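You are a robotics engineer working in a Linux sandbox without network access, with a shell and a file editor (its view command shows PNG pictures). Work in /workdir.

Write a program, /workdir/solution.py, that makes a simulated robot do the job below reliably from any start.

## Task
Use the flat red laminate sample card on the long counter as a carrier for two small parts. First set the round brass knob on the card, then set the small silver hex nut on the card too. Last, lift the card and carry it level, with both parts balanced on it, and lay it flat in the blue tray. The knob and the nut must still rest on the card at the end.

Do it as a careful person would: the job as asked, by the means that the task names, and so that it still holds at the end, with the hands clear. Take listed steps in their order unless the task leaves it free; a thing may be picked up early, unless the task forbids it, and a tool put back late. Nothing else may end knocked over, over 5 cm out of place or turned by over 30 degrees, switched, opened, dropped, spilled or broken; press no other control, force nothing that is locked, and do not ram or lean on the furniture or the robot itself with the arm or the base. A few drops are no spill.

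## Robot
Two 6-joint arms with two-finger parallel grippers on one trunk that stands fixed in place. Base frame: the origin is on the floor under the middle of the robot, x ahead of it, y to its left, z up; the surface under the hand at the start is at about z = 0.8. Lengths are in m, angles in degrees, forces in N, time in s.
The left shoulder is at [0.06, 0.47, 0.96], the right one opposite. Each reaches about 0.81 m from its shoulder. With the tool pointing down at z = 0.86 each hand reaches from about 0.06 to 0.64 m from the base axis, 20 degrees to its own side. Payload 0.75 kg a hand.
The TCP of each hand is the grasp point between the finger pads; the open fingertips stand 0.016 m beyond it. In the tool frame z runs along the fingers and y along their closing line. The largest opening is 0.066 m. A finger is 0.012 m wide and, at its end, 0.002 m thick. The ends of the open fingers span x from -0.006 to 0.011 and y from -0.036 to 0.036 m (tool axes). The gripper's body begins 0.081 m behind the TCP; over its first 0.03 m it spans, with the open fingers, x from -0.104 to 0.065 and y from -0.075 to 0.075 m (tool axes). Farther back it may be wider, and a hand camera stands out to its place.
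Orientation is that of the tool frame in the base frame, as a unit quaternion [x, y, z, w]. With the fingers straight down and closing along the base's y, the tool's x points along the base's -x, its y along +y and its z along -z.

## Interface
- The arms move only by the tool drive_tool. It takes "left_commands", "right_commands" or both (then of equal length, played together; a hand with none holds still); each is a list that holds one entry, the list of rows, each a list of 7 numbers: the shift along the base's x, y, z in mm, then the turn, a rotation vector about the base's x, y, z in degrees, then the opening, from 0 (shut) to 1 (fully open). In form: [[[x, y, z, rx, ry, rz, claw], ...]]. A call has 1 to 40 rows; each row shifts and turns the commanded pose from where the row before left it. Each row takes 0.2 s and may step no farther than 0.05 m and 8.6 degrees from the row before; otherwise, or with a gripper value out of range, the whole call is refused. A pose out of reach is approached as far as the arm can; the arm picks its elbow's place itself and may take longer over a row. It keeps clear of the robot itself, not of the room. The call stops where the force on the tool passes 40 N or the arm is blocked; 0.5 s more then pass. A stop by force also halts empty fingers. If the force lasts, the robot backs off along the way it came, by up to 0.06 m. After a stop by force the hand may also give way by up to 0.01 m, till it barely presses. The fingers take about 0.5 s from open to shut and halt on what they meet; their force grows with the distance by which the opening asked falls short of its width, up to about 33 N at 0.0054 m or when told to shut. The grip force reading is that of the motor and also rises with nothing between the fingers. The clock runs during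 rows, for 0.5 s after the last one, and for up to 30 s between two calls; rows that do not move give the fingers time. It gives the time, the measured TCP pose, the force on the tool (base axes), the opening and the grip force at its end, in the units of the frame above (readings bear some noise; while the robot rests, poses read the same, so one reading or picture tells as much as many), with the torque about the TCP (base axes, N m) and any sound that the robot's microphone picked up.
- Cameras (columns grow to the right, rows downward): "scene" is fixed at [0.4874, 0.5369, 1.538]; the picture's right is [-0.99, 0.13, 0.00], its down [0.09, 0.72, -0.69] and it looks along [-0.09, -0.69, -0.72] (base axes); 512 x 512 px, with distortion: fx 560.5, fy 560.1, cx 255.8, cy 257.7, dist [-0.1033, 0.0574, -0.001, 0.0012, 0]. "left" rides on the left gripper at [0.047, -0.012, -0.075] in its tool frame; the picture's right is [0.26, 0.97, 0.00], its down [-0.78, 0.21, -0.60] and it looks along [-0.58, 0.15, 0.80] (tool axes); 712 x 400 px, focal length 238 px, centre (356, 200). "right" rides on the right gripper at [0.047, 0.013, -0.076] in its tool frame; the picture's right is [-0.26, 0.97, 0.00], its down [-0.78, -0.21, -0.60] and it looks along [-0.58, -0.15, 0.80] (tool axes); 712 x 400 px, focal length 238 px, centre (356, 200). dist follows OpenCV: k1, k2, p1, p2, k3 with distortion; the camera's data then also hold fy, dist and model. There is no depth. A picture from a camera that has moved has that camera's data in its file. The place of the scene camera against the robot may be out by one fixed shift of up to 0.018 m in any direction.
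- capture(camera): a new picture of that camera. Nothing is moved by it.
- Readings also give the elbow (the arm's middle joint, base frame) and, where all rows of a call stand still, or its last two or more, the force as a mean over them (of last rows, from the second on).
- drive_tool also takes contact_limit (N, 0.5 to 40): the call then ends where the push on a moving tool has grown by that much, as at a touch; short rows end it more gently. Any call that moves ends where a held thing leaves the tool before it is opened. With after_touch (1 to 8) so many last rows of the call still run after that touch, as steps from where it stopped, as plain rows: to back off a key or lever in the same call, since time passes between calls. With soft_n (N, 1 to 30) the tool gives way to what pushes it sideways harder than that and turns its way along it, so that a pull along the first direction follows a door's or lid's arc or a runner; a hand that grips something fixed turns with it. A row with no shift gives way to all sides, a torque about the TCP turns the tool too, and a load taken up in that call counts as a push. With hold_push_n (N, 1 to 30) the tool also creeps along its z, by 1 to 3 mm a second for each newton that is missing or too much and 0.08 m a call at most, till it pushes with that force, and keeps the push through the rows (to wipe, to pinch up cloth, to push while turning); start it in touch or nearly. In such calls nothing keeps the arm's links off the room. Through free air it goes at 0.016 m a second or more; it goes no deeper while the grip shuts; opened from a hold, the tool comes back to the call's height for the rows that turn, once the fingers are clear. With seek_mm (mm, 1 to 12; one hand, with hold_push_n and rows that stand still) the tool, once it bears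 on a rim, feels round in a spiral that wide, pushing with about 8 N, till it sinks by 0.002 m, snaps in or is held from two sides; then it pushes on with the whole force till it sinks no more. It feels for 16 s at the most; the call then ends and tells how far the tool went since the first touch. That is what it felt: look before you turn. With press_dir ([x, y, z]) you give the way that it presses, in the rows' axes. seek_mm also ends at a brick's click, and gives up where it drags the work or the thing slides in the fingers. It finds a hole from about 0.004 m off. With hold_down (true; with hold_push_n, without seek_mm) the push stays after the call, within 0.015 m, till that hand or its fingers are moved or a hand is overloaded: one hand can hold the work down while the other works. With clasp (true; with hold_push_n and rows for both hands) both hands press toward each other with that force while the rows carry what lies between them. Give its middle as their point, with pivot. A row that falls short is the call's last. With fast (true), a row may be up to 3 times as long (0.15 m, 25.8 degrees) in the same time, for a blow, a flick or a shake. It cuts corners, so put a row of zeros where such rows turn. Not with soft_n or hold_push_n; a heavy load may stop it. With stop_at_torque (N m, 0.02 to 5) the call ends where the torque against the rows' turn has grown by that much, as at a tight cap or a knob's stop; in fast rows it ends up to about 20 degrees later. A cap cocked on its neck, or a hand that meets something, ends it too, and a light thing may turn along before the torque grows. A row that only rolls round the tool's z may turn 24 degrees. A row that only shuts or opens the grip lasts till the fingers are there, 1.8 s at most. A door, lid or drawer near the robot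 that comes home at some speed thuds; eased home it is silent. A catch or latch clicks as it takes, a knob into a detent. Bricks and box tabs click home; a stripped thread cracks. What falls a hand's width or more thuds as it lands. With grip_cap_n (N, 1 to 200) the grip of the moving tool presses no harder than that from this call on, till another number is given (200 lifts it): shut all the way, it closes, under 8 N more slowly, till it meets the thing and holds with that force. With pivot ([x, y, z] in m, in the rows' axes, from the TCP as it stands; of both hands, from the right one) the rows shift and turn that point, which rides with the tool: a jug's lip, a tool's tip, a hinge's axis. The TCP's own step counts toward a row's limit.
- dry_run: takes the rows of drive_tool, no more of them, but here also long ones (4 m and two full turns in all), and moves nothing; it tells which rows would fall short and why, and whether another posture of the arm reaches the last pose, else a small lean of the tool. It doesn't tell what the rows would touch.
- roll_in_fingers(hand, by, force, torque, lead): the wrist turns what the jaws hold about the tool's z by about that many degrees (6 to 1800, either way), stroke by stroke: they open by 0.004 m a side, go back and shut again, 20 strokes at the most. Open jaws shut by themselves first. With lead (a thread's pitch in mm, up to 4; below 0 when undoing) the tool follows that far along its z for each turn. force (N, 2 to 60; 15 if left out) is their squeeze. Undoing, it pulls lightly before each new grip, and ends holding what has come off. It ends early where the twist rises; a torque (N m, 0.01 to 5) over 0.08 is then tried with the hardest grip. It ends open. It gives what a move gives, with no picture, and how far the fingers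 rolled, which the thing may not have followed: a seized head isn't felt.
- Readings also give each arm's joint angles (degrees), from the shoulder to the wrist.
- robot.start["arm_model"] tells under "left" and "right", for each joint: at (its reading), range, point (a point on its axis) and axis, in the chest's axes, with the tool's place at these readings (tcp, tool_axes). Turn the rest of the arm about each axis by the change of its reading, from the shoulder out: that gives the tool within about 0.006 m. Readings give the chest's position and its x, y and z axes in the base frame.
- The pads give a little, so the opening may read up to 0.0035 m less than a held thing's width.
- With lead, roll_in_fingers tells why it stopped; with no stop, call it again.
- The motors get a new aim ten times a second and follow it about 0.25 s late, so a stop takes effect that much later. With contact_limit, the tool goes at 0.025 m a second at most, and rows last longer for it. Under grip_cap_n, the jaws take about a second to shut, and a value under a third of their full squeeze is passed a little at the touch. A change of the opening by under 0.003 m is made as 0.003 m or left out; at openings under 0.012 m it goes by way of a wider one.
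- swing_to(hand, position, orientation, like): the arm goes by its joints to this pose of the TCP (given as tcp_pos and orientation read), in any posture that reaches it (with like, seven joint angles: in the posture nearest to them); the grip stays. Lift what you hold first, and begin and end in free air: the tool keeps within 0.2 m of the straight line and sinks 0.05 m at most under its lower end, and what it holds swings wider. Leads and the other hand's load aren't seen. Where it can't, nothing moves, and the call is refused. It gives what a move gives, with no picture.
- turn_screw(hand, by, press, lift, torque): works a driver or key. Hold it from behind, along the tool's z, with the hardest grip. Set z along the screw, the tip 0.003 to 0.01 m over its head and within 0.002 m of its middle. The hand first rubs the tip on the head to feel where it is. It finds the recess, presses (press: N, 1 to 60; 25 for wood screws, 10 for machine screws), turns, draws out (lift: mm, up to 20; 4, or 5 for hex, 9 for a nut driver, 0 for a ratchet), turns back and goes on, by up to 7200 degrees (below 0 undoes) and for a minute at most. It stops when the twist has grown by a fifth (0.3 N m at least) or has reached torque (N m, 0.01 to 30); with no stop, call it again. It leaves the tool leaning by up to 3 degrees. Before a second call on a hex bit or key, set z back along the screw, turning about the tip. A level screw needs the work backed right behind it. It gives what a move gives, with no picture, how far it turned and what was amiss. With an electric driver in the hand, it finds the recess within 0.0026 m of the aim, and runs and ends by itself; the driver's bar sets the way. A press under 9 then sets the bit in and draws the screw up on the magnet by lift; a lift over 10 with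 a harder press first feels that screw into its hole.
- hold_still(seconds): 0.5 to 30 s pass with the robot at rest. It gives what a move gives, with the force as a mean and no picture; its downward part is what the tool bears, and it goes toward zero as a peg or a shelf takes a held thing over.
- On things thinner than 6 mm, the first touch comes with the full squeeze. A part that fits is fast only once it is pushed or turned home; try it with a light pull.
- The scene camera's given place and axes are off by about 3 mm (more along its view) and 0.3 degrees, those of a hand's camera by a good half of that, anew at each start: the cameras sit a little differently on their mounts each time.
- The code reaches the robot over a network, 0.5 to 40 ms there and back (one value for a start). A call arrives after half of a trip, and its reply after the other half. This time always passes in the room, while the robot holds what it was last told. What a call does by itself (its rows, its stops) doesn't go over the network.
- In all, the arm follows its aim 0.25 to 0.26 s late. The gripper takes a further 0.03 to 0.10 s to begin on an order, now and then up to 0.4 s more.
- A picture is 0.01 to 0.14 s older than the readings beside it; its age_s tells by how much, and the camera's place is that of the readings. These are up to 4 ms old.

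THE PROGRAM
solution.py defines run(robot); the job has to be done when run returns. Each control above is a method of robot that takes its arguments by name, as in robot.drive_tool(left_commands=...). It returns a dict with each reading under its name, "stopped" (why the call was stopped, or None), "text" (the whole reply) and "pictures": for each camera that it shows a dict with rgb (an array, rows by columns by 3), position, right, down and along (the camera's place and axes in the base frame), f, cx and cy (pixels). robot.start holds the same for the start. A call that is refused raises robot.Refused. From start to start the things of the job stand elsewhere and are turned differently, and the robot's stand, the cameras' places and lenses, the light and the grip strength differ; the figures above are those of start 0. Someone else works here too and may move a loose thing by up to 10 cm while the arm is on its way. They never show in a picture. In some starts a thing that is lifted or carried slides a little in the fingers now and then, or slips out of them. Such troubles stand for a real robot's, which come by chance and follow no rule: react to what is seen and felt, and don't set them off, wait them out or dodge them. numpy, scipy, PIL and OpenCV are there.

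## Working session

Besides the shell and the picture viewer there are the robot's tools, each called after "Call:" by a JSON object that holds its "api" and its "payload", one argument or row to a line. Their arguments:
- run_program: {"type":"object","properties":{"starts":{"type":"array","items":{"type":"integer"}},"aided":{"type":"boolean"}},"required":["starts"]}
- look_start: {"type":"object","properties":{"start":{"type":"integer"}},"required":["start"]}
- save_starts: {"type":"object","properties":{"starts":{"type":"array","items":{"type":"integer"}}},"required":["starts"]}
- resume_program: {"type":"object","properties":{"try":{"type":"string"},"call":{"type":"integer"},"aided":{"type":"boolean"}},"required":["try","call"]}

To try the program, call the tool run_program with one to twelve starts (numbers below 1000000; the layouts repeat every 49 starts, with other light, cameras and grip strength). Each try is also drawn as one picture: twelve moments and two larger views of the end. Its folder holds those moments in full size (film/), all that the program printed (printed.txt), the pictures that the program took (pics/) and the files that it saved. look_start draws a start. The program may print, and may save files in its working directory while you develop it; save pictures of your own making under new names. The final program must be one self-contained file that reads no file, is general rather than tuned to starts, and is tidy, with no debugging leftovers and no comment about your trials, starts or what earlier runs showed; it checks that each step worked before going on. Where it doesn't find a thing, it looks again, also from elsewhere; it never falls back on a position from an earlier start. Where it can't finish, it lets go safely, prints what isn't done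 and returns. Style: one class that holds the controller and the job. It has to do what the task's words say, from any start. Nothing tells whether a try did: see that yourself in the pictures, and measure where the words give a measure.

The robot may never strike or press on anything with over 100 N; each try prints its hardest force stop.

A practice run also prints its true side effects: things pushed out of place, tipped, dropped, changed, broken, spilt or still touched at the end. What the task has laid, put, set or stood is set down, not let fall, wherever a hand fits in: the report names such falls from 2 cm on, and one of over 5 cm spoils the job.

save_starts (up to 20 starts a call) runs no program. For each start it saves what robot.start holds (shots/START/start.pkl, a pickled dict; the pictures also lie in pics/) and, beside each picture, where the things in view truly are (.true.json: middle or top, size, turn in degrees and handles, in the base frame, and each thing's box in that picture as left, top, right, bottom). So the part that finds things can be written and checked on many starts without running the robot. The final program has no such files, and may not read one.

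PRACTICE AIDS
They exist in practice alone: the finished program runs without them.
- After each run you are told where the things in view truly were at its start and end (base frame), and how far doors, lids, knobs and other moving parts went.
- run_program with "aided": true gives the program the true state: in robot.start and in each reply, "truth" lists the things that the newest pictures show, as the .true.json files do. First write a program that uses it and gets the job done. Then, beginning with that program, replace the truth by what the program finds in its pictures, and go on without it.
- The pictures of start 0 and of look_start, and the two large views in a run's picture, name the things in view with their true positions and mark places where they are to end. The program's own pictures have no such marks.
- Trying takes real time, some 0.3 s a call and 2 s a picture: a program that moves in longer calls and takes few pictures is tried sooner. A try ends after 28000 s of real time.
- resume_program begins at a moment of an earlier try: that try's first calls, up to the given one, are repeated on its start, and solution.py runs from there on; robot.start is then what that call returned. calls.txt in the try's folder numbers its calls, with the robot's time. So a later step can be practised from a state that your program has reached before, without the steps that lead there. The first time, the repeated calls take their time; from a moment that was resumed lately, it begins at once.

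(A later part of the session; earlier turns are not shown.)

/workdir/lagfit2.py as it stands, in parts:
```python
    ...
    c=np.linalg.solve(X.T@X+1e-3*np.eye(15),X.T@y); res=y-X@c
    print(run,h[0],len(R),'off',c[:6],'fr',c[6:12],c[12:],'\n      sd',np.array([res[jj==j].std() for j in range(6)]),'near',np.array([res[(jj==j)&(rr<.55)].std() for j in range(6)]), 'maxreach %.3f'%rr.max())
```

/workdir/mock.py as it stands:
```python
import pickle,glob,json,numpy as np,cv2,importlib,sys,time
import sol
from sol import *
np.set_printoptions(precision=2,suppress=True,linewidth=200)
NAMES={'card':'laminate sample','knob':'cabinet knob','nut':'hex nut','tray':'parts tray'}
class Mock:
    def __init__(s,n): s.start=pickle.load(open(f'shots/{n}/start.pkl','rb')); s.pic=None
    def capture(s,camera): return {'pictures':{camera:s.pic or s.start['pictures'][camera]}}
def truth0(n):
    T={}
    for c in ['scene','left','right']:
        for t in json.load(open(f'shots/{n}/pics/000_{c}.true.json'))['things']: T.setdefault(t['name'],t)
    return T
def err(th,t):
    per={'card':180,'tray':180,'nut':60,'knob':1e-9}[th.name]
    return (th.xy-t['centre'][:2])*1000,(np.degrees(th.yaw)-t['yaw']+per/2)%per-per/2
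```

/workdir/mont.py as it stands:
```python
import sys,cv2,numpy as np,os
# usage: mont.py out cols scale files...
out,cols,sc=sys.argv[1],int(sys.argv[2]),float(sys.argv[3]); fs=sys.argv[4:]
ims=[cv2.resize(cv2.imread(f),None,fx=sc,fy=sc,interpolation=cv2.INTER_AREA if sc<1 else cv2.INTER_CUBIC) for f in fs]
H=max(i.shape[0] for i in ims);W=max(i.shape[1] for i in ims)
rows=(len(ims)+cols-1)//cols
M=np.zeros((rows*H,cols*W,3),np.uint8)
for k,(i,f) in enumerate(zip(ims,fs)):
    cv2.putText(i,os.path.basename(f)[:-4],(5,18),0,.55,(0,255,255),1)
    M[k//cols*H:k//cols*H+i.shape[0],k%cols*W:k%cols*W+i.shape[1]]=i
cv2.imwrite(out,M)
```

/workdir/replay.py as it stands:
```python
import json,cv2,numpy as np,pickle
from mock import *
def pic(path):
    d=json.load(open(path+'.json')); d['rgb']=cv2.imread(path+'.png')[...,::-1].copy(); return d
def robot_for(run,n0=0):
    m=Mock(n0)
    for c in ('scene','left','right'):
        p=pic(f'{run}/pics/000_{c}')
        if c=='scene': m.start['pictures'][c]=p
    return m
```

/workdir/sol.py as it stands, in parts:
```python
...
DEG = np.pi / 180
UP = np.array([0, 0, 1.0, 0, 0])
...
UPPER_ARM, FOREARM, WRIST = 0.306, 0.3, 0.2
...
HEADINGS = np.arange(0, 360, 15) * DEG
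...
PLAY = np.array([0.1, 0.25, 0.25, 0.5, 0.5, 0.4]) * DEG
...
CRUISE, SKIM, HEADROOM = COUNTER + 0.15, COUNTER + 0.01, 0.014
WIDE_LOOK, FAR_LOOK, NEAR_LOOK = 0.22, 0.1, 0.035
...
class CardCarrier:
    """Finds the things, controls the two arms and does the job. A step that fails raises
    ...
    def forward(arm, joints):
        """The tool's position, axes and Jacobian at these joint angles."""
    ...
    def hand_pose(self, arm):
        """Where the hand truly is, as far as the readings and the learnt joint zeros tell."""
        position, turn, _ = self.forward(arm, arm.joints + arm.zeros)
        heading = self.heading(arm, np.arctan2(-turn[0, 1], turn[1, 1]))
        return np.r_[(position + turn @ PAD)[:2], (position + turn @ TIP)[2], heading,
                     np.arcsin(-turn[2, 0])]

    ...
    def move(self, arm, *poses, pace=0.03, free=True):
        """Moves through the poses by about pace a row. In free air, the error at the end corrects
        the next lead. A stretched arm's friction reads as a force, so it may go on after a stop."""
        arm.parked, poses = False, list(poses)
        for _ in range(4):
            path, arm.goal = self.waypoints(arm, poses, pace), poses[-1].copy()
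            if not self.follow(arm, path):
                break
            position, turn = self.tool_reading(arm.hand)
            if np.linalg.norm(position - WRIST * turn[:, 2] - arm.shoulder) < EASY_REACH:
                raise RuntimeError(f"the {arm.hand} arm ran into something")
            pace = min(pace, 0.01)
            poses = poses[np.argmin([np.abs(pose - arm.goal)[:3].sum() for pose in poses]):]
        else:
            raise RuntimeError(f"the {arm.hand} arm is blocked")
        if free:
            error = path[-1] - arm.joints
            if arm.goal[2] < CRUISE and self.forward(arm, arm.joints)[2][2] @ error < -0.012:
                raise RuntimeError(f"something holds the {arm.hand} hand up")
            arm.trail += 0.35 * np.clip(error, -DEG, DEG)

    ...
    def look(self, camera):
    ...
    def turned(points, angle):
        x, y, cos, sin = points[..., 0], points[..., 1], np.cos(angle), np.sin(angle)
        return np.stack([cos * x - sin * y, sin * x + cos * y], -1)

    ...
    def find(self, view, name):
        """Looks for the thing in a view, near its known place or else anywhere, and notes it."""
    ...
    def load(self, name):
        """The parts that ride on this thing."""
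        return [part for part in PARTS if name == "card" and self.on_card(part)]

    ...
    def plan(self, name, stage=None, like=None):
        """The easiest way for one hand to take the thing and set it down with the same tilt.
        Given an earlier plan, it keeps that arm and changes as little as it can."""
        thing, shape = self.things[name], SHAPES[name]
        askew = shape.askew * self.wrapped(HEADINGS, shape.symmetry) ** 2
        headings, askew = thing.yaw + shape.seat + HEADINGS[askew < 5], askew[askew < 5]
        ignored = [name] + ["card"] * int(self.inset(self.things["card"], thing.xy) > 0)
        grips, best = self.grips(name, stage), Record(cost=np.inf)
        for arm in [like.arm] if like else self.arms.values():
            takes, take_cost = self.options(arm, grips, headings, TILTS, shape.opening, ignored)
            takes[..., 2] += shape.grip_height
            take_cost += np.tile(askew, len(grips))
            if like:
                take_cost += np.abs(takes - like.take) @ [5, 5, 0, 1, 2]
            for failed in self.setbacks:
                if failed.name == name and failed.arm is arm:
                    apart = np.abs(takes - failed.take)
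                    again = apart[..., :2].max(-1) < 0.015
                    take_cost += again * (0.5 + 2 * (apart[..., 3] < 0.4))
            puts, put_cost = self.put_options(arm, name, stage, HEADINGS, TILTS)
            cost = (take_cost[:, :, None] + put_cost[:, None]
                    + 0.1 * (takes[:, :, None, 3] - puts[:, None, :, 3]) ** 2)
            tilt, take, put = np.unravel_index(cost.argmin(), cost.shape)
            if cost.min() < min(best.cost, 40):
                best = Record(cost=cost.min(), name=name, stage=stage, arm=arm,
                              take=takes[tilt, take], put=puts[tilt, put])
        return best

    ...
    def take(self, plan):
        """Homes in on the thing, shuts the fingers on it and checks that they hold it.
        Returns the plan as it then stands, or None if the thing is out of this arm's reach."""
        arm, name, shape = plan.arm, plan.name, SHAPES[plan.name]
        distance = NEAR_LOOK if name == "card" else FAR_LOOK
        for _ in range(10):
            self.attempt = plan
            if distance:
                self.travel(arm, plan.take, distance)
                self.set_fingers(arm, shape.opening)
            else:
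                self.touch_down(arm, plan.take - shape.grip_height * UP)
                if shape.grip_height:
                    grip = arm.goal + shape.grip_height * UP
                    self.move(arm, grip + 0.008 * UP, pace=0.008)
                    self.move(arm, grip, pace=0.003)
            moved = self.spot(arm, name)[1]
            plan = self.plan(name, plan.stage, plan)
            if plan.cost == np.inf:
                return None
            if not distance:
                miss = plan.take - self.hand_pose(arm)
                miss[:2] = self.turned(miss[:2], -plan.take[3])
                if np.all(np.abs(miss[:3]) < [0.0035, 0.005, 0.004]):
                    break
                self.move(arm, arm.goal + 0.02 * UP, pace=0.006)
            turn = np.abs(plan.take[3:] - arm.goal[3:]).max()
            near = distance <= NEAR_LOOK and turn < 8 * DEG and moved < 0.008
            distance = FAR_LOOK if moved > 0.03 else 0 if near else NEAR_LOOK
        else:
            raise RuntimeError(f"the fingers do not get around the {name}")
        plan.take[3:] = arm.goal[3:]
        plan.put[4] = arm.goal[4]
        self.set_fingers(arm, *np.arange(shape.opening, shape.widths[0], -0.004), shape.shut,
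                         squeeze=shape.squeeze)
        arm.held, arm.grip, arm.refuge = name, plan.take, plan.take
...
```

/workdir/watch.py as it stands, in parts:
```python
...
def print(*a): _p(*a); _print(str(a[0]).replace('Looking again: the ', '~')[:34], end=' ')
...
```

```bash
cd /workdir && cp sol.py solution.py; sed -n '/TAKE knob/,$p' runs/029_start213/trace.txt | grep -v " tc \| search " | sed 's/ F\[.*//; s/card\[.*//' | cut -c1-140 | head -42
```

```text
TAKE knob left cost 1.9
  14 t39 l go [402.4 -19.3 950. ][-60.  35.] e[ 1.  -0.1  5.3][-0.1  0.3]
  15 t42 l go [463.1  85.  950. ][ 0. 35.] e[-1.5  2.2  1.1][0.1 0.1]
  16 t43 l go [463.1  85.  912.8][ 0. 35.] e[ 0.9  0.  -2.8][ 0.1 -0.2]
  18 see l knob ok=True [497.6  74.7] y0 b0.800 s1.45 err[ -3.4 -16.3] z[-0.2 -0.  -0.1  2.7  0.   0.9]
  19 t46 l go [484.7  74.7 850.2][ 0.1 35. ] e[-0.6 -0.2 -1.6][ 0.1 -0.3]
  20 see l knob ok=True [555.1  54.8] y1 b0.800 s1.45 err[ -1.9 -15.2] z[-0.1  0.  -0.1  2.4  0.3  0.8]
  21 t48 l go [519.3  63.5 912.8][-13.7  35. ] e[ 0.8 -1.4  3.4][0.  0.5]
  22 see l knob ok=True [568.2  50.6] y1 b0.800 s1.50 err[ -2.8 -14.4] z[-0.1  0.1 -0.1  2.2  0.2  0.9]
  23 t50 l go [552.8  54.4 848.9][-13.9  40. ] e[-1.2  0.  -2. ][ 0.1 -0.3]
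  24 see l knob ok=True [567.6  50. ] y2 b0.800 s1.45 err[ -3.4 -15. ] z[-0.1  0.2 -0.1  1.8  0.   0.9]
  25 t52 l go [567.6  50.  816. ][-13.4  40. ] e[-0.5 -1.2 -1.3][-0.3 -0.1]
  26 t53 l go [567.6  50.  809. ][-13.4  40. ] e[-0.1 -0.1 -1.4][-0.3  0.1]
  TOUCH -0.8 
  34 t61 l go [567.6  50.  823.7][-13.4  40. ] e[ 0.3 -0.1  4. ][0.2 0.1]
  35 t62 l go [567.6  50.  815.7][-13.4  40. ] e[ 0.3  0.1 -1.5][-0.1  0. ]
  36 see l knob ok=True [566.5  50.6] y5 b0.800 s1.58 err[ -4.5 -14.4] z[-0.   0.3 -0.1  1.5 -0.1  0.9]
  GRIP w15.0 f32.7 
  38 t67 l go [567.6  50.  826.5][-13.4  40. ] e[ 0.3 -0.7  2.3][0.3 0.1]
  39 t71 l go [ 428.8 -110.2  836.5][-45.  40.] e[-0.8  0.4 -3.8][-0.2 -0.3]
  40 see l card ok=True [431.5 -91. ] y78 b0.800 s1.15 err[ -9.5 -12. ] z[-0.1 -0.1 -0.2  2.2  0.6  0.9]
  41 t72 l go [ 427.9 -107.8  838.5][-45.  40.] e[-1.  -1.7  2.4][-0.1  0.3]
  42 t73 l go [ 427.9 -107.8  831.5][-45.  40.] e[-0.9  1.4 -6.7][-0.1 -1. ]
  TOUCH -6.2 
  53 t85 l go [ 427.9 -107.8  846.3][-45.  40.] e[-0.2 -1.   5.6][-0.1  0.4]
  54 t87 l go [404.7 -84.6 950. ][-45.  40.] e[0.8 0.8 3.3][-0.1  0.4]
  after 
TRANSFER nut None 
  55 t89 l go [413.4 -23.2 950. ][-75.  40.] e[0.9 1.4 2.2][ 0.6 -0.2]
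  56 t91 l go [413.4 -23.2 892.7][-75.  40.] e[ 2.1  1.6 -4.4][ 0.4 -0.6]
  58 see l card ok=True [433.  -92.6] y77 b0.800 s1.48 err[ -8.  -13.6] z[-0.1 -0.1 -0.4  2.5  0.7  0.9]
  58 see l knob ok=True [ 436.  -118.3] y-10 b0.806 s1.23 err[ -4.  -22.3] z[-0.1 -0.2 -0.4  2.6  0.7  1. ]
TAKE nut left cost 2.4
  59 t94 l go [408.7  -5.7 950. ][-75.  40.] e[0.2 1.4 1.5][-0.1 -0.4]
  60 t96 l go [591.4  69.6 950. ][-30.  40.] e[-0.3  0.8 -4.2][-0.4 -0.3]
  61 t98 l go [591.4  69.6 892.7][-30.  40.] e[-0.9 -1.6 -3.1][-0.  -0.1]
  63 see l nut ok=True [625.1  37.6] y-12 b0.800 s1.17 err[ -5.9 -14.4] z[-0.1  0.  -0.4  2.8  0.9  0.8]
  64 t101 l go [613.4  48.2 832.4][-42.3  40. ] e[-1.7 -0.7 -2.3][ 0.  -0.2]
  65 see l nut ok=True [622.4  39.3] y-12 b0.800 s1.17 err[ -8.6 -12.7] z[-0.1  0.  -0.3  2.9  1.1  0.8]
  66 t102 l go [622.4  39.3 816. ][-42.1  40. ] e[ 0.4 -1.  -0.4][-0.2  0.1]
  67 t103 l go [622.4  39.3 809. ][-42.1  40. ] e[0.3 0.1 0.1][ 0.1 -0.1]
  TOUCH -0.7 
```

```bash
cd /workdir && python - <<'E'
import glob,json,numpy as np
for f in sorted(glob.glob('runs/028_start213/pics/*.json'))[3:62]:
    d=json.load(open(f)); a=np.array(d['along'])
    if 'scene' not in f: print(f[-14:-5].split('/')[-1], np.round(np.array(d['position'])*1000).astype(int), round(np.degrees(np.arctan2(a[1],a[0]))), round(np.degrees(np.arccos(-a[2]))),end=' | ')
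E
python mont.py m.jpg 3 0.62 $(ls runs/028_start213/pics/*[lr]*t.png | sed -n '6,17p')
```

```text
007_right [ 372 -374 1110] 0 36 | 011_left [ 365  337 1192] -7 36 | 017_left [356  35 951] -51 71 | 023_left [380  75 962] 8 73 | 025_left [401  62 903] 10 73 | 028_left [453  62 956] -4 78 | 030_left [485  69 896] -11 77 | 044_left [498  60 860] -8 77 | 059_left [496  55 862] -5 77 | 063_left [484  78 901] -15 77 | 065_left [482  61 894] -6 76 | 079_left [497  55 862] -4 76 | 083_left [487  80 901] -16 76 | 091_right [ 372 -136  984] 34 47 | 099_left [328  22 940] -36 75 | 105_left [509 167 956] -52 75 | 107_left [494  90 894] -19 75 | 110_left [482  36 899] 8 77 | 123_left [498  34 860] 10 76 | 138_left [496  37 862] 8 76 | 143_left [504 117 894] -40 75 | 146_left [524 133 894] -51 74 | 148_left [509 117 899] -39 75 | 152_left [487  37 896] 10 77 | 165_left [500  29 860] 12 77 | 173_right [ 367 -137  983] 34 47 | 180_left [330  25 940] -35 76 | 182_left [313  10 939] -36 76 | 188_left [508 168 954] -51 75 | 190_left [497  90 896] -21 76 | 192_left [519 128 895] -49 74 | 194_left [493  89 903] -20 76 | 207_left [504  80 863] -21 75 | 211_left [505 115 900] -39 75 | 213_left [491  86 896] -19 75 | 215_left [506 114 903] -39 75 | 217_left [494  90 896] -20 75 | 230_left [502  74 861] -17 75 | 237_right [ 367 -138  982] 34 46 | 244_left [327  28 939] -35 75 | 246_left [309   9 942] -35 76 | 252_left [503 167 955] -51 74 | 254_left [497  87 897] -19 76 | 256_left [506 114 902] -39 74 | 258_left [494  88 897] -19 75 | 262_left [546 143 898] -67 72 | 267_left [494  84 895] -16 75 | 269_left [524 132 896] -55 72 | 271_left [496  89 904] -19 75 | 273_left [489  82 899] -18 75 | 275_left [523 129 897] -54 72 | 281_right [ 367 -139  983] 34 47 | 288_left [329  32 942] -34 75 | 
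```

View /workdir/m.jpg

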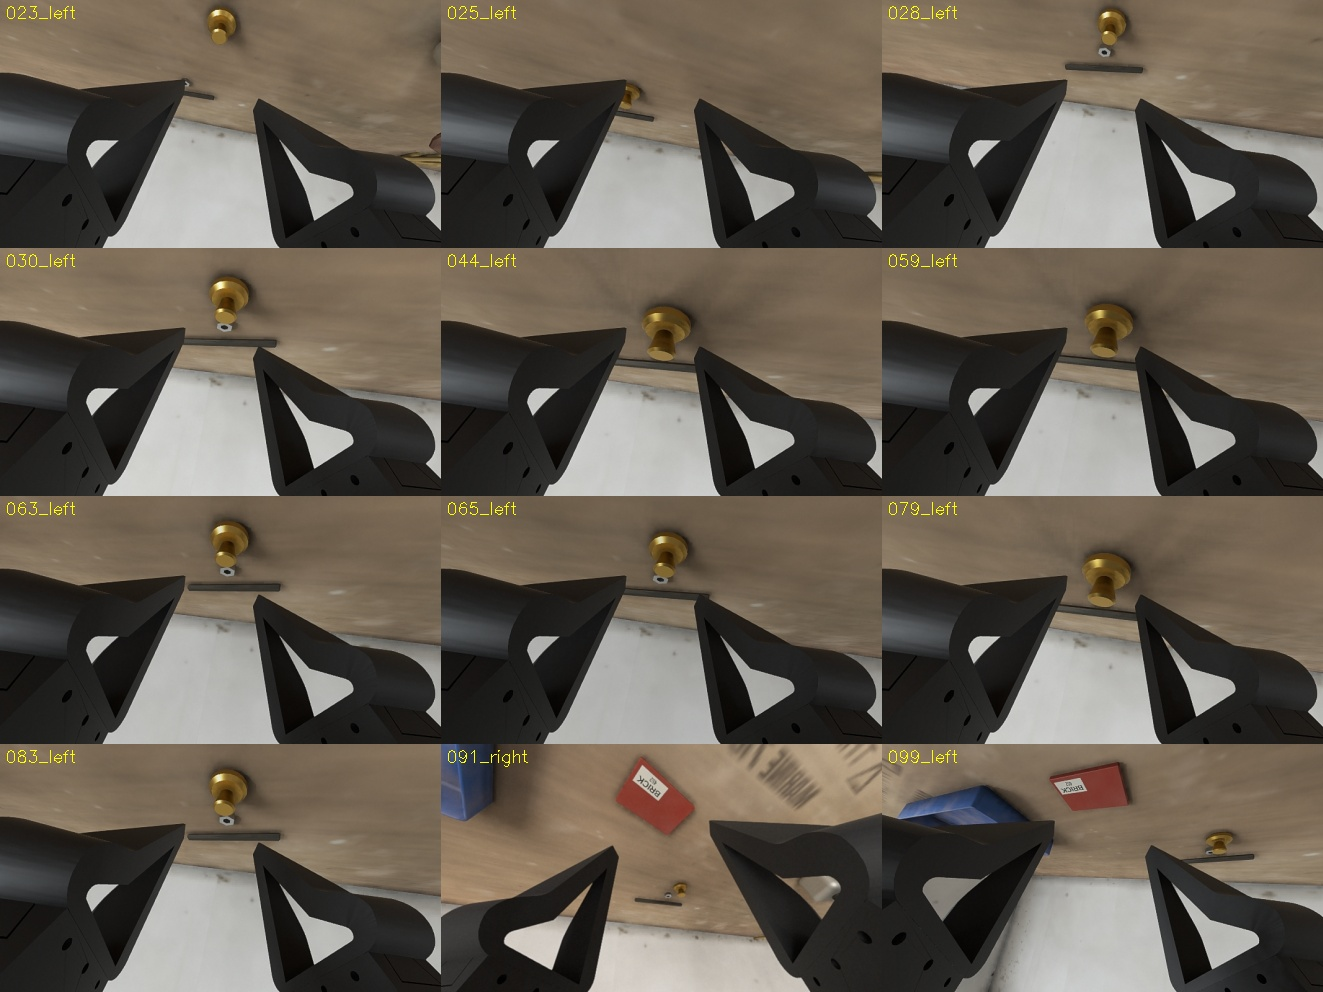

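```bash
cd /workdir && cat > rp213.py <<'E'
from replay import *
run='runs/028_start213'
m=Mock(0); m.start=pickle.load(open('runs/029_start213/log.pkl','rb'))[0]
c=CardCarrier(m); a=c.arms['left']
c.reading=dict(m.start)
for k,xy,yaw in(('card',(.441,-.079),-101),('knob',(.501,.08),0),('tray',(.428,-.361),-101),('nut',(.631,.04),0)): c.things[k]=Record(name=k,xy=np.array(xy),yaw=yaw*DEG,base=.8)
for f in sorted(glob.glob(run+'/pics/*left.json'))[1:36]:
    n=int(f[-13:-10]); m.pic=pic(f[:-5]); before=a.joints
    v=c.look('left'); a.joints=v.joints
    a.spread+=np.diag(PLAY**2*min(2,np.abs(a.joints-before).max()/(30*DEG)+.3))
    if n==11: continue
    name='card' if n in(17,99,180,182,244,246) else 'knob'
    th=c.find(v,name); hp=c.hand_pose(a)
    if th and name=='knob' and hp[2]<.83:
        miss=np.r_[c.turned(th.xy-hp[:2],-hp[3]),.8165-hp[2]]
        p,t,_=c.forward(a,a.joints+a.zeros)
        print(n,th.xy*1000,'yaw%.0f'%(th.yaw/DEG),'miss',miss*1000,'h,t',hp[3:]/DEG,'reach %.3f'%np.linalg.norm(p-WRIST*t[:,2]-a.shoulder),'z',a.zeros/DEG)
    elif th: print(n,name,th.xy*1000,'yaw%.0f'%(th.yaw/DEG),hp[3:]/DEG)
E
python rp213.py
```

```text
17 card [432.52 -92.9 ] yaw78 [-58.29  35.29]
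23 knob [495.96  75.72] yaw2 [-0.3  34.49]
25 knob [583.41  44.47] yaw2 [ 2.09 34.93]
28 knob [587.98  43.06] yaw-4 [-12.62  40.23]
30 knob [586.97  43.89] yaw-2 [-19.9   40.26]
44 [585.69  44.73] yaw1 miss [-0.61  0.03  6.36] h,t [-16.84  39.76] reach 0.557 z [-0.15  0.27 -0.05  1.61 -0.49  0.76]
59 [585.84  44.76] yaw6 miss [0.17 0.87 3.57] h,t [-13.7   39.98] reach 0.560 z [-0.14  0.29 -0.05  1.46 -0.51  0.69]
63 knob [588.54  43.2 ] yaw0 [-24.03  41.07]
65 knob [588.51  43.49] yaw-0 [-15.12  39.71]
79 [586.73  44.55] yaw5 miss [-0.28 -0.56  5.2 ] h,t [-13.02  39.81] reach 0.562 z [-0.14  0.39 -0.03  1.06 -0.98  0.59]
83 knob [589.71  43.16] yaw-1 [-24.95  40.72]
99 card [435.67 -96.36] yaw77 [-44.89  39.47]
105 knob [596.41  47.23] yaw-0 [-59.74  40.77]
107 knob [589.36  42.07] yaw-1 [-28.    39.82]
110 knob [590.09  42.  ] yaw-0 [-1.78 40.14]
123 [587.88  44.26] yaw7 miss [-0.04 -0.08  7.78] h,t [-0.33 39.55] reach 0.582 z [-0.22  0.49 -0.29  1.59 -1.12 -0.48]
138 [587.51  44.17] yaw7 miss [ 1.56 -0.73  4.78] h,t [-1.38 39.6 ] reach 0.578 z [-0.22  0.46 -0.28  1.63 -1.09 -0.58]
143 knob [591.43  46.9 ] yaw3 [-48.16  39.78]
146 knob [592.69  47.22] yaw-3 [-59.34  39.91]
148 knob [592.26  45.09] yaw-0 [-47.08  40.37]
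152 knob [589.6   42.86] yaw-1 [-0.32 40.14]
165 [587.37  45.07] yaw1 miss [-1.07  1.1   6.7 ] h,t [ 2.46 39.66] reach 0.588 z [-0.24  0.48 -0.46  1.96 -0.78 -0.85]
180 card [434.68 -96.88] yaw76 [-44.3   39.59]
182 card [434.22 -96.54] yaw76 [-44.98  39.53]
188 knob [593.52  44.59] yaw-0 [-60.13  40.41]
190 knob [589.    41.99] yaw2 [-30.73  40.03]
192 knob [592.62  44.73] yaw1 [-57.49  40.25]
194 knob [590.14  40.06] yaw-1 [-29.53  40.96]
207 [588.76  42.28] yaw-3 miss [-1.4   0.21  3.86] h,t [-30.99  39.84] reach 0.551 z [-0.28  0.81 -0.76  2.66 -1.34 -1.46]
211 knob [593.02  43.57] yaw0 [-47.38  40.62]
213 knob [590.43  39.7 ] yaw-3 [-28.85  39.71]
215 knob [595.84  43.82] yaw-4 [-47.77  40.84]
217 knob [592.    38.66] yaw3 [-29.97  40.14]
230 [589.    40.46] yaw3 miss [-2.05 -0.15  7.07] h,t [-27.03  39.59] reach 0.555 z [-0.29  0.98 -0.78  2.49 -2.12 -1.65]
```

```bash
cd /workdir && python - <<'E'
s=open('sol.py').read()
def rep(old,new):
    global s
    assert s.count(old)==1,old
    s=s.replace(old,new)
rep('''        distance = NEAR_LOOK if name == "card" else FAR_LOOK
''','''        distance, sag = NEAR_LOOK if name == "card" else FAR_LOOK, 0
''')
rep('''                    grip = arm.goal + shape.grip_height * UP
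''','''                    grip = arm.goal + (shape.grip_height + sag) * UP
''')
rep('''                    break
                self.move(arm, arm.goal + 0.02 * UP, pace=0.006)
''','''                    break
                sag = np.clip(sag + 0.8 * miss[2], -0.008, 0.008)
                self.move(arm, arm.goal + 0.02 * UP, pace=0.006)
''')
rep('''        headings, askew = thing.yaw + shape.seat + HEADINGS[askew < 5], askew[askew < 5]
''','''        seated = thing.yaw + shape.seat if shape.askew else 0
        headings, askew = seated + HEADINGS[askew < 5], askew[askew < 5]
''')
rep('np.abs(takes - like.take) @ [5, 5, 0, 1, 2]','np.abs(takes - like.take) @ [5, 5, 0, 3, 4]')
open('sol.py','w').write(s)
E
awk 'length>100' sol.py; cp sol.py sol_v10.py; cat sol.py dev.py > solution.py; python -c "import solution"; grep -c . /dev/null; python - <<'E'
import re,glob,collections
C=collections.Counter()
for f in glob.glob('/workdir/runs/02[3579]_*/trace.txt'):
    t=open(f).read()
    for m in re.finditer(r'TAKE (\w+) (.*?)  GRIP',t,re.S):
        C[m[1],m[2].count('TOUCH'),len(re.findall(r'see . '+m[1],m[2]))]+=1
print(sorted(C.items()))
E
```

```text
0
[(('card', 1, 2), 51), (('card', 2, 3), 2), (('card', 2, 6), 1), (('card', 7, 8), 1), (('knob', 0, 2), 1), (('knob', 1, 3), 27), (('knob', 1, 4), 1), (('knob', 1, 5), 6), (('knob', 2, 4), 2), (('nut', 1, 3), 29), (('nut', 1, 5), 1), (('nut', 2, 4), 5)]
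```

Call:
{"api": "run_program", "payload": {
  "starts": [213,140,136,208,219,224,225,226],
  "aided": true
}}

```text
start 213: the program ran to its end; ended at 287 s after 194 calls; force stops 0; side effects: none; picture: runs/030_start213/film.png
truly, at the start (base frame, m): cabinet knob middle [0.501, 0.091, 0.813], turned 71.0 degrees; laminate sample middle [0.441, -0.079, 0.803], turned -101.0 degrees; hex nut middle [0.631, 0.052, 0.803], turned 78.0 degrees; parts tray middle [0.428, -0.361, 0.82], turned -101.0 degrees; chalk line reel middle [0.323, 0.645, 0.813], turned -80.0 degrees; disc sander middle [0.373, 0.386, 0.856], turned -58.0 degrees
truly, at the end (base frame, m): cabinet knob middle [0.419, -0.37, 0.823], turned -21.0 degrees; laminate sample middle [0.434, -0.357, 0.807], turned -136.0 degrees; hex nut middle [0.45, -0.339, 0.813], turned 54.0 degrees; parts tray middle [0.429, -0.361, 0.82], turned -101.0 degrees; disc sander switch middle [0.376, 0.38, 0.871], slid to -0.0 (shut 0.0, open 0.012); disc sander middle [0.373, 0.386, 0.856], turned -58.0 degrees
truly, parts that move: disc sander switch slides from 0 (shut) to 12 (open) mm: -0 at the start, -0 to -0 on the way, -0 at the end
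T knob ; T nut ; Looking again: something holds the left hand up.
T nut ; T card ;    STOP 143 stopped in row 9 (right hand): the held thing left the tool; the commanded pose is now the
Looking again: the card slipped out of the fingers.
T card ; Done: the card lies in the tray with the knob and the nut on it.

start 140: the program ran to its end; ended at 164 s after 123 calls; force stops 0; side effects: none; picture: runs/030_start140/film.png
truly, at the start (base frame, m): cabinet knob middle [0.39, 0.076, 0.813], turned 102.0 degrees; laminate sample middle [0.472, -0.156, 0.803], turned 91.0 degrees; hex nut middle [0.541, -0.114, 0.803], turned 6.0 degrees; parts tray middle [0.427, -0.365, 0.82], turned 131.0 degrees; masonry bit middle [0.67, 0.049, 0.805], turned -82.0 degrees; disc sander middle [0.373, 0.386, 0.856], turned -58.0 degrees
truly, at the end (base frame, m): cabinet knob middle [0.435, -0.357, 0.823], turned 57.0 degrees; laminate sample middle [0.423, -0.364, 0.807], turned 45.0 degrees; hex nut middle [0.405, -0.383, 0.813], turned 14.0 degrees; parts tray middle [0.425, -0.361, 0.82], turned 131.0 degrees; disc sander switch middle [0.376, 0.38, 0.871], slid to -0.0 (shut 0.0, open 0.012); disc sander middle [0.373, 0.386, 0.856], turned -58.0 degrees
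truly, parts that move: disc sander switch slides from 0 (shut) to 12 (open) mm: -0 at the start, -0 to -0 on the way, -0 at the end
T knob ; T nut ; T card ; Done: the card lies in the tray with the knob and the nut on it.

start 136: the program ran to its end; ended at 182 s after 122 calls; force stops 0; side effects: none; picture: runs/030_start136/film.png
truly, at the start (base frame, m): cabinet knob middle [0.579, 0.121, 0.813], turned 131.0 degrees; laminate sample middle [0.508, 0.023, 0.803], turned 75.0 degrees; hex nut middle [0.609, -0.07, 0.803], turned 10.0 degrees; parts tray middle [0.537, -0.285, 0.82], turned 29.0 degrees; chalk line reel middle [0.373, 0.695, 0.813], turned -80.0 degrees; disc sander middle [0.423, 0.436, 0.856], turned -58.0 degrees
truly, at the end (base frame, m): cabinet knob middle [0.532, -0.277, 0.823], turned 145.0 degrees; laminate sample middle [0.534, -0.294, 0.807], turned 104.0 degrees; hex nut middle [0.54, -0.316, 0.813], turned 60.0 degrees; parts tray middle [0.538, -0.284, 0.82], turned 29.0 degrees; disc sander switch middle [0.426, 0.43, 0.871], slid to -0.0 (shut 0.0, open 0.012); disc sander middle [0.423, 0.436, 0.856], turned -58.0 degrees
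truly, parts that move: disc sander switch slides from 0 (shut) to 12 (open) mm: -0 at the start, -0 to -0 on the way, -0 at the end
T knob ; T nut ; T card ; Done: the card lies in the tray with the knob and the nut on it.

start 208: the program ran to its end; ended at 203 s after 138 calls; force stops 0; side effects: none; picture: runs/030_start208/film.png
truly, at the start (base frame, m): cabinet knob middle [0.57, 0.058, 0.813], turned 101.0 degrees; laminate sample middle [0.37, 0.033, 0.803], turned -156.0 degrees; hex nut middle [0.635, -0.058, 0.803], turned 21.0 degrees; parts tray middle [0.464, -0.229, 0.82], turned -12.0 degrees; disc sander switch middle [0.426, 0.38, 0.871], slid to -0.0 (shut 0.0, open 0.012); disc sander middle [0.423, 0.386, 0.856], turned -58.0 degrees
truly, at the end (base frame, m): cabinet knob middle [0.461, -0.242, 0.823], turned 123.0 degrees; laminate sample middle [0.47, -0.228, 0.807], turned -135.0 degrees; hex nut middle [0.485, -0.213, 0.813], turned 52.0 degrees; parts tray middle [0.467, -0.227, 0.82], turned -12.0 degrees; disc sander switch middle [0.426, 0.38, 0.871], slid to -0.0 (shut 0.0, open 0.012); disc sander middle [0.423, 0.386, 0.856], turned -58.0 degrees
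truly, parts that move: disc sander switch slides from 0 (shut) to 12 (open) mm: -0 at the start, -0 to -0 on the way, -0 at the end
T knob ; T nut ; T card ; Done: the card lies in the tray with the knob and the nut on it.

start 219: the program ran to its end; ended at 217 s after 160 calls; force stops 0; side effects: none; picture: runs/030_start219/film.png
truly, at the start (base frame, m): cabinet knob middle [0.478, 0.254, 0.813], turned -7.0 degrees; laminate sample middle [0.466, 0.117, 0.803], turned -109.0 degrees; hex nut middle [0.661, 0.119, 0.803], turned 126.0 degrees; parts tray middle [0.431, -0.161, 0.82], turned -146.0 degrees; disc sander switch middle [0.426, 0.53, 0.871], slid to -0.0 (shut 0.0, open 0.012); disc sander middle [0.423, 0.536, 0.856], turned -58.0 degrees; masonry bit middle [0.72, 0.199, 0.805], turned -82.0 degrees
truly, at the end (base frame, m): cabinet knob middle [0.433, -0.166, 0.823], turned -51.0 degrees; laminate sample middle [0.441, -0.15, 0.807], turned -119.0 degrees; hex nut middle [0.455, -0.129, 0.813], turned 63.0 degrees; parts tray middle [0.43, -0.159, 0.82], turned -146.0 degrees
truly, parts that move: disc sander switch slides from 0 (shut) to 12 (open) mm: -0 at the start, -0 to -0 on the way, -0 at the end
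T card (stage); T knob ; T nut ; T card ; Done: the card lies in the tray with the knob and the nut on it.

start 224: the program ran to its end; ended at 219 s after 156 calls; force stops 0; side effects: none; picture: runs/030_start224/film.png
truly, at the start (base frame, m): cabinet knob middle [0.315, 0.064, 0.813], turned 7.0 degrees; laminate sample middle [0.352, -0.062, 0.803], turned -97.0 degrees; hex nut middle [0.465, 0.024, 0.803], turned 47.0 degrees; parts tray middle [0.518, -0.403, 0.82], turned -173.0 degrees; disc sander switch middle [0.376, 0.33, 0.871], slid to -0.0 (shut 0.0, open 0.012); disc sander middle [0.373, 0.336, 0.856], turned -58.0 degrees
truly, at the end (base frame, m): cabinet knob middle [0.514, -0.416, 0.823], turned -42.0 degrees; laminate sample middle [0.529, -0.401, 0.807], turned -147.0 degrees; hex nut middle [0.551, -0.392, 0.813], turned -48.0 degrees; parts tray middle [0.519, -0.403, 0.82], turned -173.0 degrees; disc sander switch middle [0.376, 0.33, 0.871], slid to -0.0 (shut 0.0, open 0.012); disc sander middle [0.373, 0.336, 0.856], turned -58.0 degrees
truly, parts that move: disc sander switch slides from 0 (shut) to 12 (open) mm: -0 at the start, -0 to -0 on the way, -0 at the end
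T knob ; T nut ; T card ;    STOP 106 stopped in row 14 (right hand): the held thing left the tool; the commanded pose is now th
Looking again: the card slipped out of the fingers.
T card ; Done: the card lies in the tray with the knob and the nut on it.

start 225: the program ran to its end; ended at 180 s after 126 calls; force stops 0; side effects: none; picture: runs/030_start225/film.png
truly, at the start (base frame, m): cabinet knob middle [0.436, 0.177, 0.813], turned 88.0 degrees; laminate sample middle [0.554, 0.107, 0.803], turned -142.0 degrees; hex nut middle [0.647, 0.084, 0.803], turned -49.0 degrees; parts tray middle [0.414, -0.167, 0.82], turned -166.0 degrees; disc sander switch middle [0.426, 0.53, 0.871], slid to -0.0 (shut 0.0, open 0.012); masonry bit middle [0.72, 0.199, 0.805], turned -82.0 degrees; disc sander middle [0.423, 0.536, 0.856], turned -58.0 degrees
truly, at the end (base frame, m): cabinet knob middle [0.365, -0.183, 0.823], turned 13.0 degrees; laminate sample middle [0.372, -0.195, 0.807], turned 121.0 degrees; hex nut middle [0.385, -0.216, 0.813], turned -171.0 degrees; parts tray middle [0.414, -0.167, 0.82], turned -166.0 degrees
truly, parts that move: disc sander switch slides from 0 (shut) to 12 (open) mm: -0 at the start, -0 to -0 on the way, -0 at the end
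T knob ; T nut ; T card ; Done: the card lies in the tray with the knob and the nut on it.

start 226: the program ran to its end; ended at 168 s after 122 calls; force stops 0; side effects: none; picture: runs/030_start226/film.png
truly, at the start (base frame, m): cabinet knob middle [0.358, 0.087, 0.813], turned 56.0 degrees; laminate sample middle [0.397, -0.073, 0.803], turned 179.0 degrees; hex nut middle [0.476, 0.028, 0.803], turned 105.0 degrees; parts tray middle [0.563, -0.247, 0.82], turned 6.0 degrees; disc sander switch middle [0.376, 0.38, 0.871], slid to -0.0 (shut 0.0, open 0.012); disc sander middle [0.373, 0.386, 0.856], turned -58.0 degrees
truly, at the end (base frame, m): cabinet knob middle [0.557, -0.249, 0.823], turned 98.0 degrees; laminate sample middle [0.573, -0.243, 0.807], turned -166.0 degrees; hex nut middle [0.597, -0.236, 0.813], turned 89.0 degrees; parts tray middle [0.563, -0.247, 0.82], turned 6.0 degrees; disc sander switch middle [0.376, 0.38, 0.871], slid to -0.0 (shut 0.0, open 0.012); disc sander middle [0.373, 0.386, 0.856], turned -58.0 degrees
truly, parts that move: disc sander switch slides from 0 (shut) to 12 (open) mm: -0 at the start, -0 to -0 on the way, -0 at the end
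T knob ; T nut ; T card ; Done: the card lies in the tray with the knob and the nut on it.
```

```bash
cd /workdir && cp sol.py solution.py; python - <<'E'
import re,glob
for f in glob.glob('runs/02[3579]_*/trace.txt')+glob.glob('runs/030_*/trace.txt'):
    t=open(f).read()
    for m in re.finditer(r'TAKE (\w+) (.*?)  GRIP',t,re.S):
        if m[2].count('TOUCH')>2:
            print(f); L=m[0].split('\n')
            for i,l in enumerate(L):
                if 'TOUCH' in l: print(re.sub(r' F\[.*','',L[i-1]),l[:13],L[i+2][:130])
E
grep -B7 "something holds" runs/030_start213/trace.txt | cut -c1-170
```

```text
runs/027_start38/trace.txt
  154 t226 r tc [ 544.9 -134.2  794. ][119.4  15. ] e[ 0.1 -0.1  6.1][-0.2  0.3]   TOUCH 0.1 c   156 see r card ok=True [ 549.2 -134.5] y120 b0.800 s1.11 err[ 4.2 -0.5] z[ 0.2  0.1 -0.5 -1.9 -0.8 -0.8]
  165 t236 r tc [ 544.8 -126.7  791. ][119.6  15. ] e[2.  0.9 8.7][-0.2  0.2]   TOUCH -0.3    167 see r card ok=True [ 550.9 -139.4] y120 b0.800 s1.01 err[ 5.9 -5.4] z[ 0.2  0.1 -0.5 -1.9 -0.6 -0.7]
  176 t246 r tc [ 546.5 -131.6  791. ][119.7  15. ] e[ 1.4 -0.4  8.7][-0.3  0.2]   TOUCH -0.3    178 see r card ok=True [ 549.6 -134.7] y120 b0.800 s1.11 err[ 4.6 -0.7] z[ 0.2  0.1 -0.5 -1.7 -0.9 -0.8]
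  187 t257 r tc [ 545.2 -126.9  791. ][119.5  15. ] e[0.8 1.1 8.3][0.  0.4]   TOUCH -0.7    189 see r card ok=True [ 550.9 -138.8] y120 b0.800 s1.01 err[ 5.9 -4.8] z[ 0.2  0.1 -0.5 -1.8 -0.6 -0.7]
  198 t267 r tc [ 546.5 -131.   791. ][119.6  15. ] e[ 1.6 -0.6  8.4][-0.2 -0. ]   TOUCH -0.6    200 see r card ok=True [ 549.2 -136.5] y120 b0.800 s1.10 err[ 4.2 -2.5] z[ 0.2  0.1 -0.5 -1.8 -0.6 -0.7]
  205 t274 r tc [ 544.7 -128.7  803. ][119.7  15. ] e[2.  0.8 7.7][ 0.2 -0.1]   TOUCH 10.7    207 see r card ok=True [ 550.7 -138.6] y119 b0.800 s1.09 err[ 5.7 -4.6] z[ 0.2  0.1 -0.5 -1.7 -0.6 -0.7]
  216 t284 r tc [ 546.3 -130.8  791. ][119.5  15. ] e[1.8 0.7 8.6][-0.4  0.1]   TOUCH -0.4    218 see r card ok=True [ 549.2 -136. ] y120 b0.800 s1.08 err[ 4.2 -2. ] z[ 0.2  0.1 -0.5 -1.7 -0.6 -0.7]
  66 t103 l tc [621.9  39.9 794. ][-42.  40.] e[ 1.8 -1.4  5.3][-0.   0.4] F[-2.3  1.4  8.4] w33.9 
  67 t104 l tc [621.9  39.9 791. ][-42.  40.] e[ 2.8 -1.9  8.3][0.1 0.7] F[ 1.7 -1.3  9.3] w33.9 
  TOUCH -0.7 card[441. -79. 803.]y-101t0 knob[438. -94. 819.]y12t0 nut[631.  52. 803.]y78t0
  69 search l nut [622.1  40.1] s1.18 err[ -8.9 -11.9]
  69 see l nut ok=True [621.5  40. ] y-12 b0.800 s1.18 err[ -9.5 -12. ] z[-0.1 -0.  -0.2  2.9  1.2  0.9]
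  70 t107 l go [621.9  39.9 819.3][-42.  40.] e[ 3.7 -3.  13.9][-0.1  1.3] F[ 23.1 -15.5  -6.4] w33.9 
  GRIP w33.9 f0.1 card[441. -79. 803.]y-101t0 knob[438. -94. 819.]y12t0 nut[631.  52. 803.]y78t0
Looking again: something holds the left hand up.
```

```bash
cd /workdir && python - <<'E'
s=open('sol.py').read()
def rep(old,new):
    global s
    assert s.count(old)==1,old
    s=s.replace(old,new)
rep('''        arm.parked, poses = False, list(poses)
''','''        arm.parked, poses = False, list(poses)
        may_land = poses[-1][2] < min(arm.goal[2] + 0.005, CRUISE)
''')
rep('''            if arm.goal[2] < CRUISE and self.forward''','''            if may_land and self.forward''')
open('sol.py','w').write(s)
E
awk 'length>100' sol.py; cp sol.py sol_v11.py; cp sol.py solution.py; python -c "import solution"; sed -n '/def move/,/def set_fingers/p' solution.py; grep -n "#" solution.py | grep -v "\-\-\-\-" | cut -c1-110
```

```text
    def move(self, arm, *poses, pace=0.03, free=True):
        """Moves through the poses by about pace a row. In free air, the error at the end corrects
        the next lead. A stretched arm's friction reads as a force, so it may go on after a stop."""
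        arm.parked, poses = False, list(poses)
        may_land = poses[-1][2] < min(arm.goal[2] + 0.005, CRUISE)
        for _ in range(4):
            path, arm.goal = self.waypoints(arm, poses, pace), poses[-1].copy()
            if not self.follow(arm, path):
                break
            position, turn = self.tool_reading(arm.hand)
            if np.linalg.norm(position - WRIST * turn[:, 2] - arm.shoulder) < EASY_REACH:
                raise RuntimeError(f"the {arm.hand} arm ran into something")
            pace = min(pace, 0.01)
            poses = poses[np.argmin([np.abs(pose - arm.goal)[:3].sum() for pose in poses]):]
        else:
            raise RuntimeError(f"the {arm.hand} arm is blocked")
        if free:
            error = path[-1] - arm.joints
            if may_land and self.forward(arm, arm.joints)[2][2] @ error < -0.012:
                raise RuntimeError(f"something holds the {arm.hand} hand up")
            arm.trail += 0.35 * np.clip(error, -DEG, DEG)

    def set_fingers(self, arm, *openings, squeeze=FULL_SQUEEZE):
25:# Size: half sizes and corners of the footprint, height, and the margin that the hand keeps.
26:# Look: layers (scale, height) of the outline that the cameras see, cell and turns of the search
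27:#   grid, tolerance of the edges in pixels, and the score from which a match is certain.
28:# Grip: the opening before it and the one to shut to, the squeeze in newtons, the height of the
29:#   fingertips, the widths that tell a hold, the hand's turn against the outline at which the
30:#   thing seats between the pads, the symmetry of that turn, and the cost of being askew to it.
55:# Where along the card each part goes, counted toward its plain end, and the relative weights.
59:# The hand, in tool axes. FINGER is the outline of one finger, with y counted from its pad.
74:# The joints: how far their zeros may be off, and how far they trail their command.
grep: warning: stray \ before -
grep: warning: stray \ before -
grep: warning: stray \ before -
```

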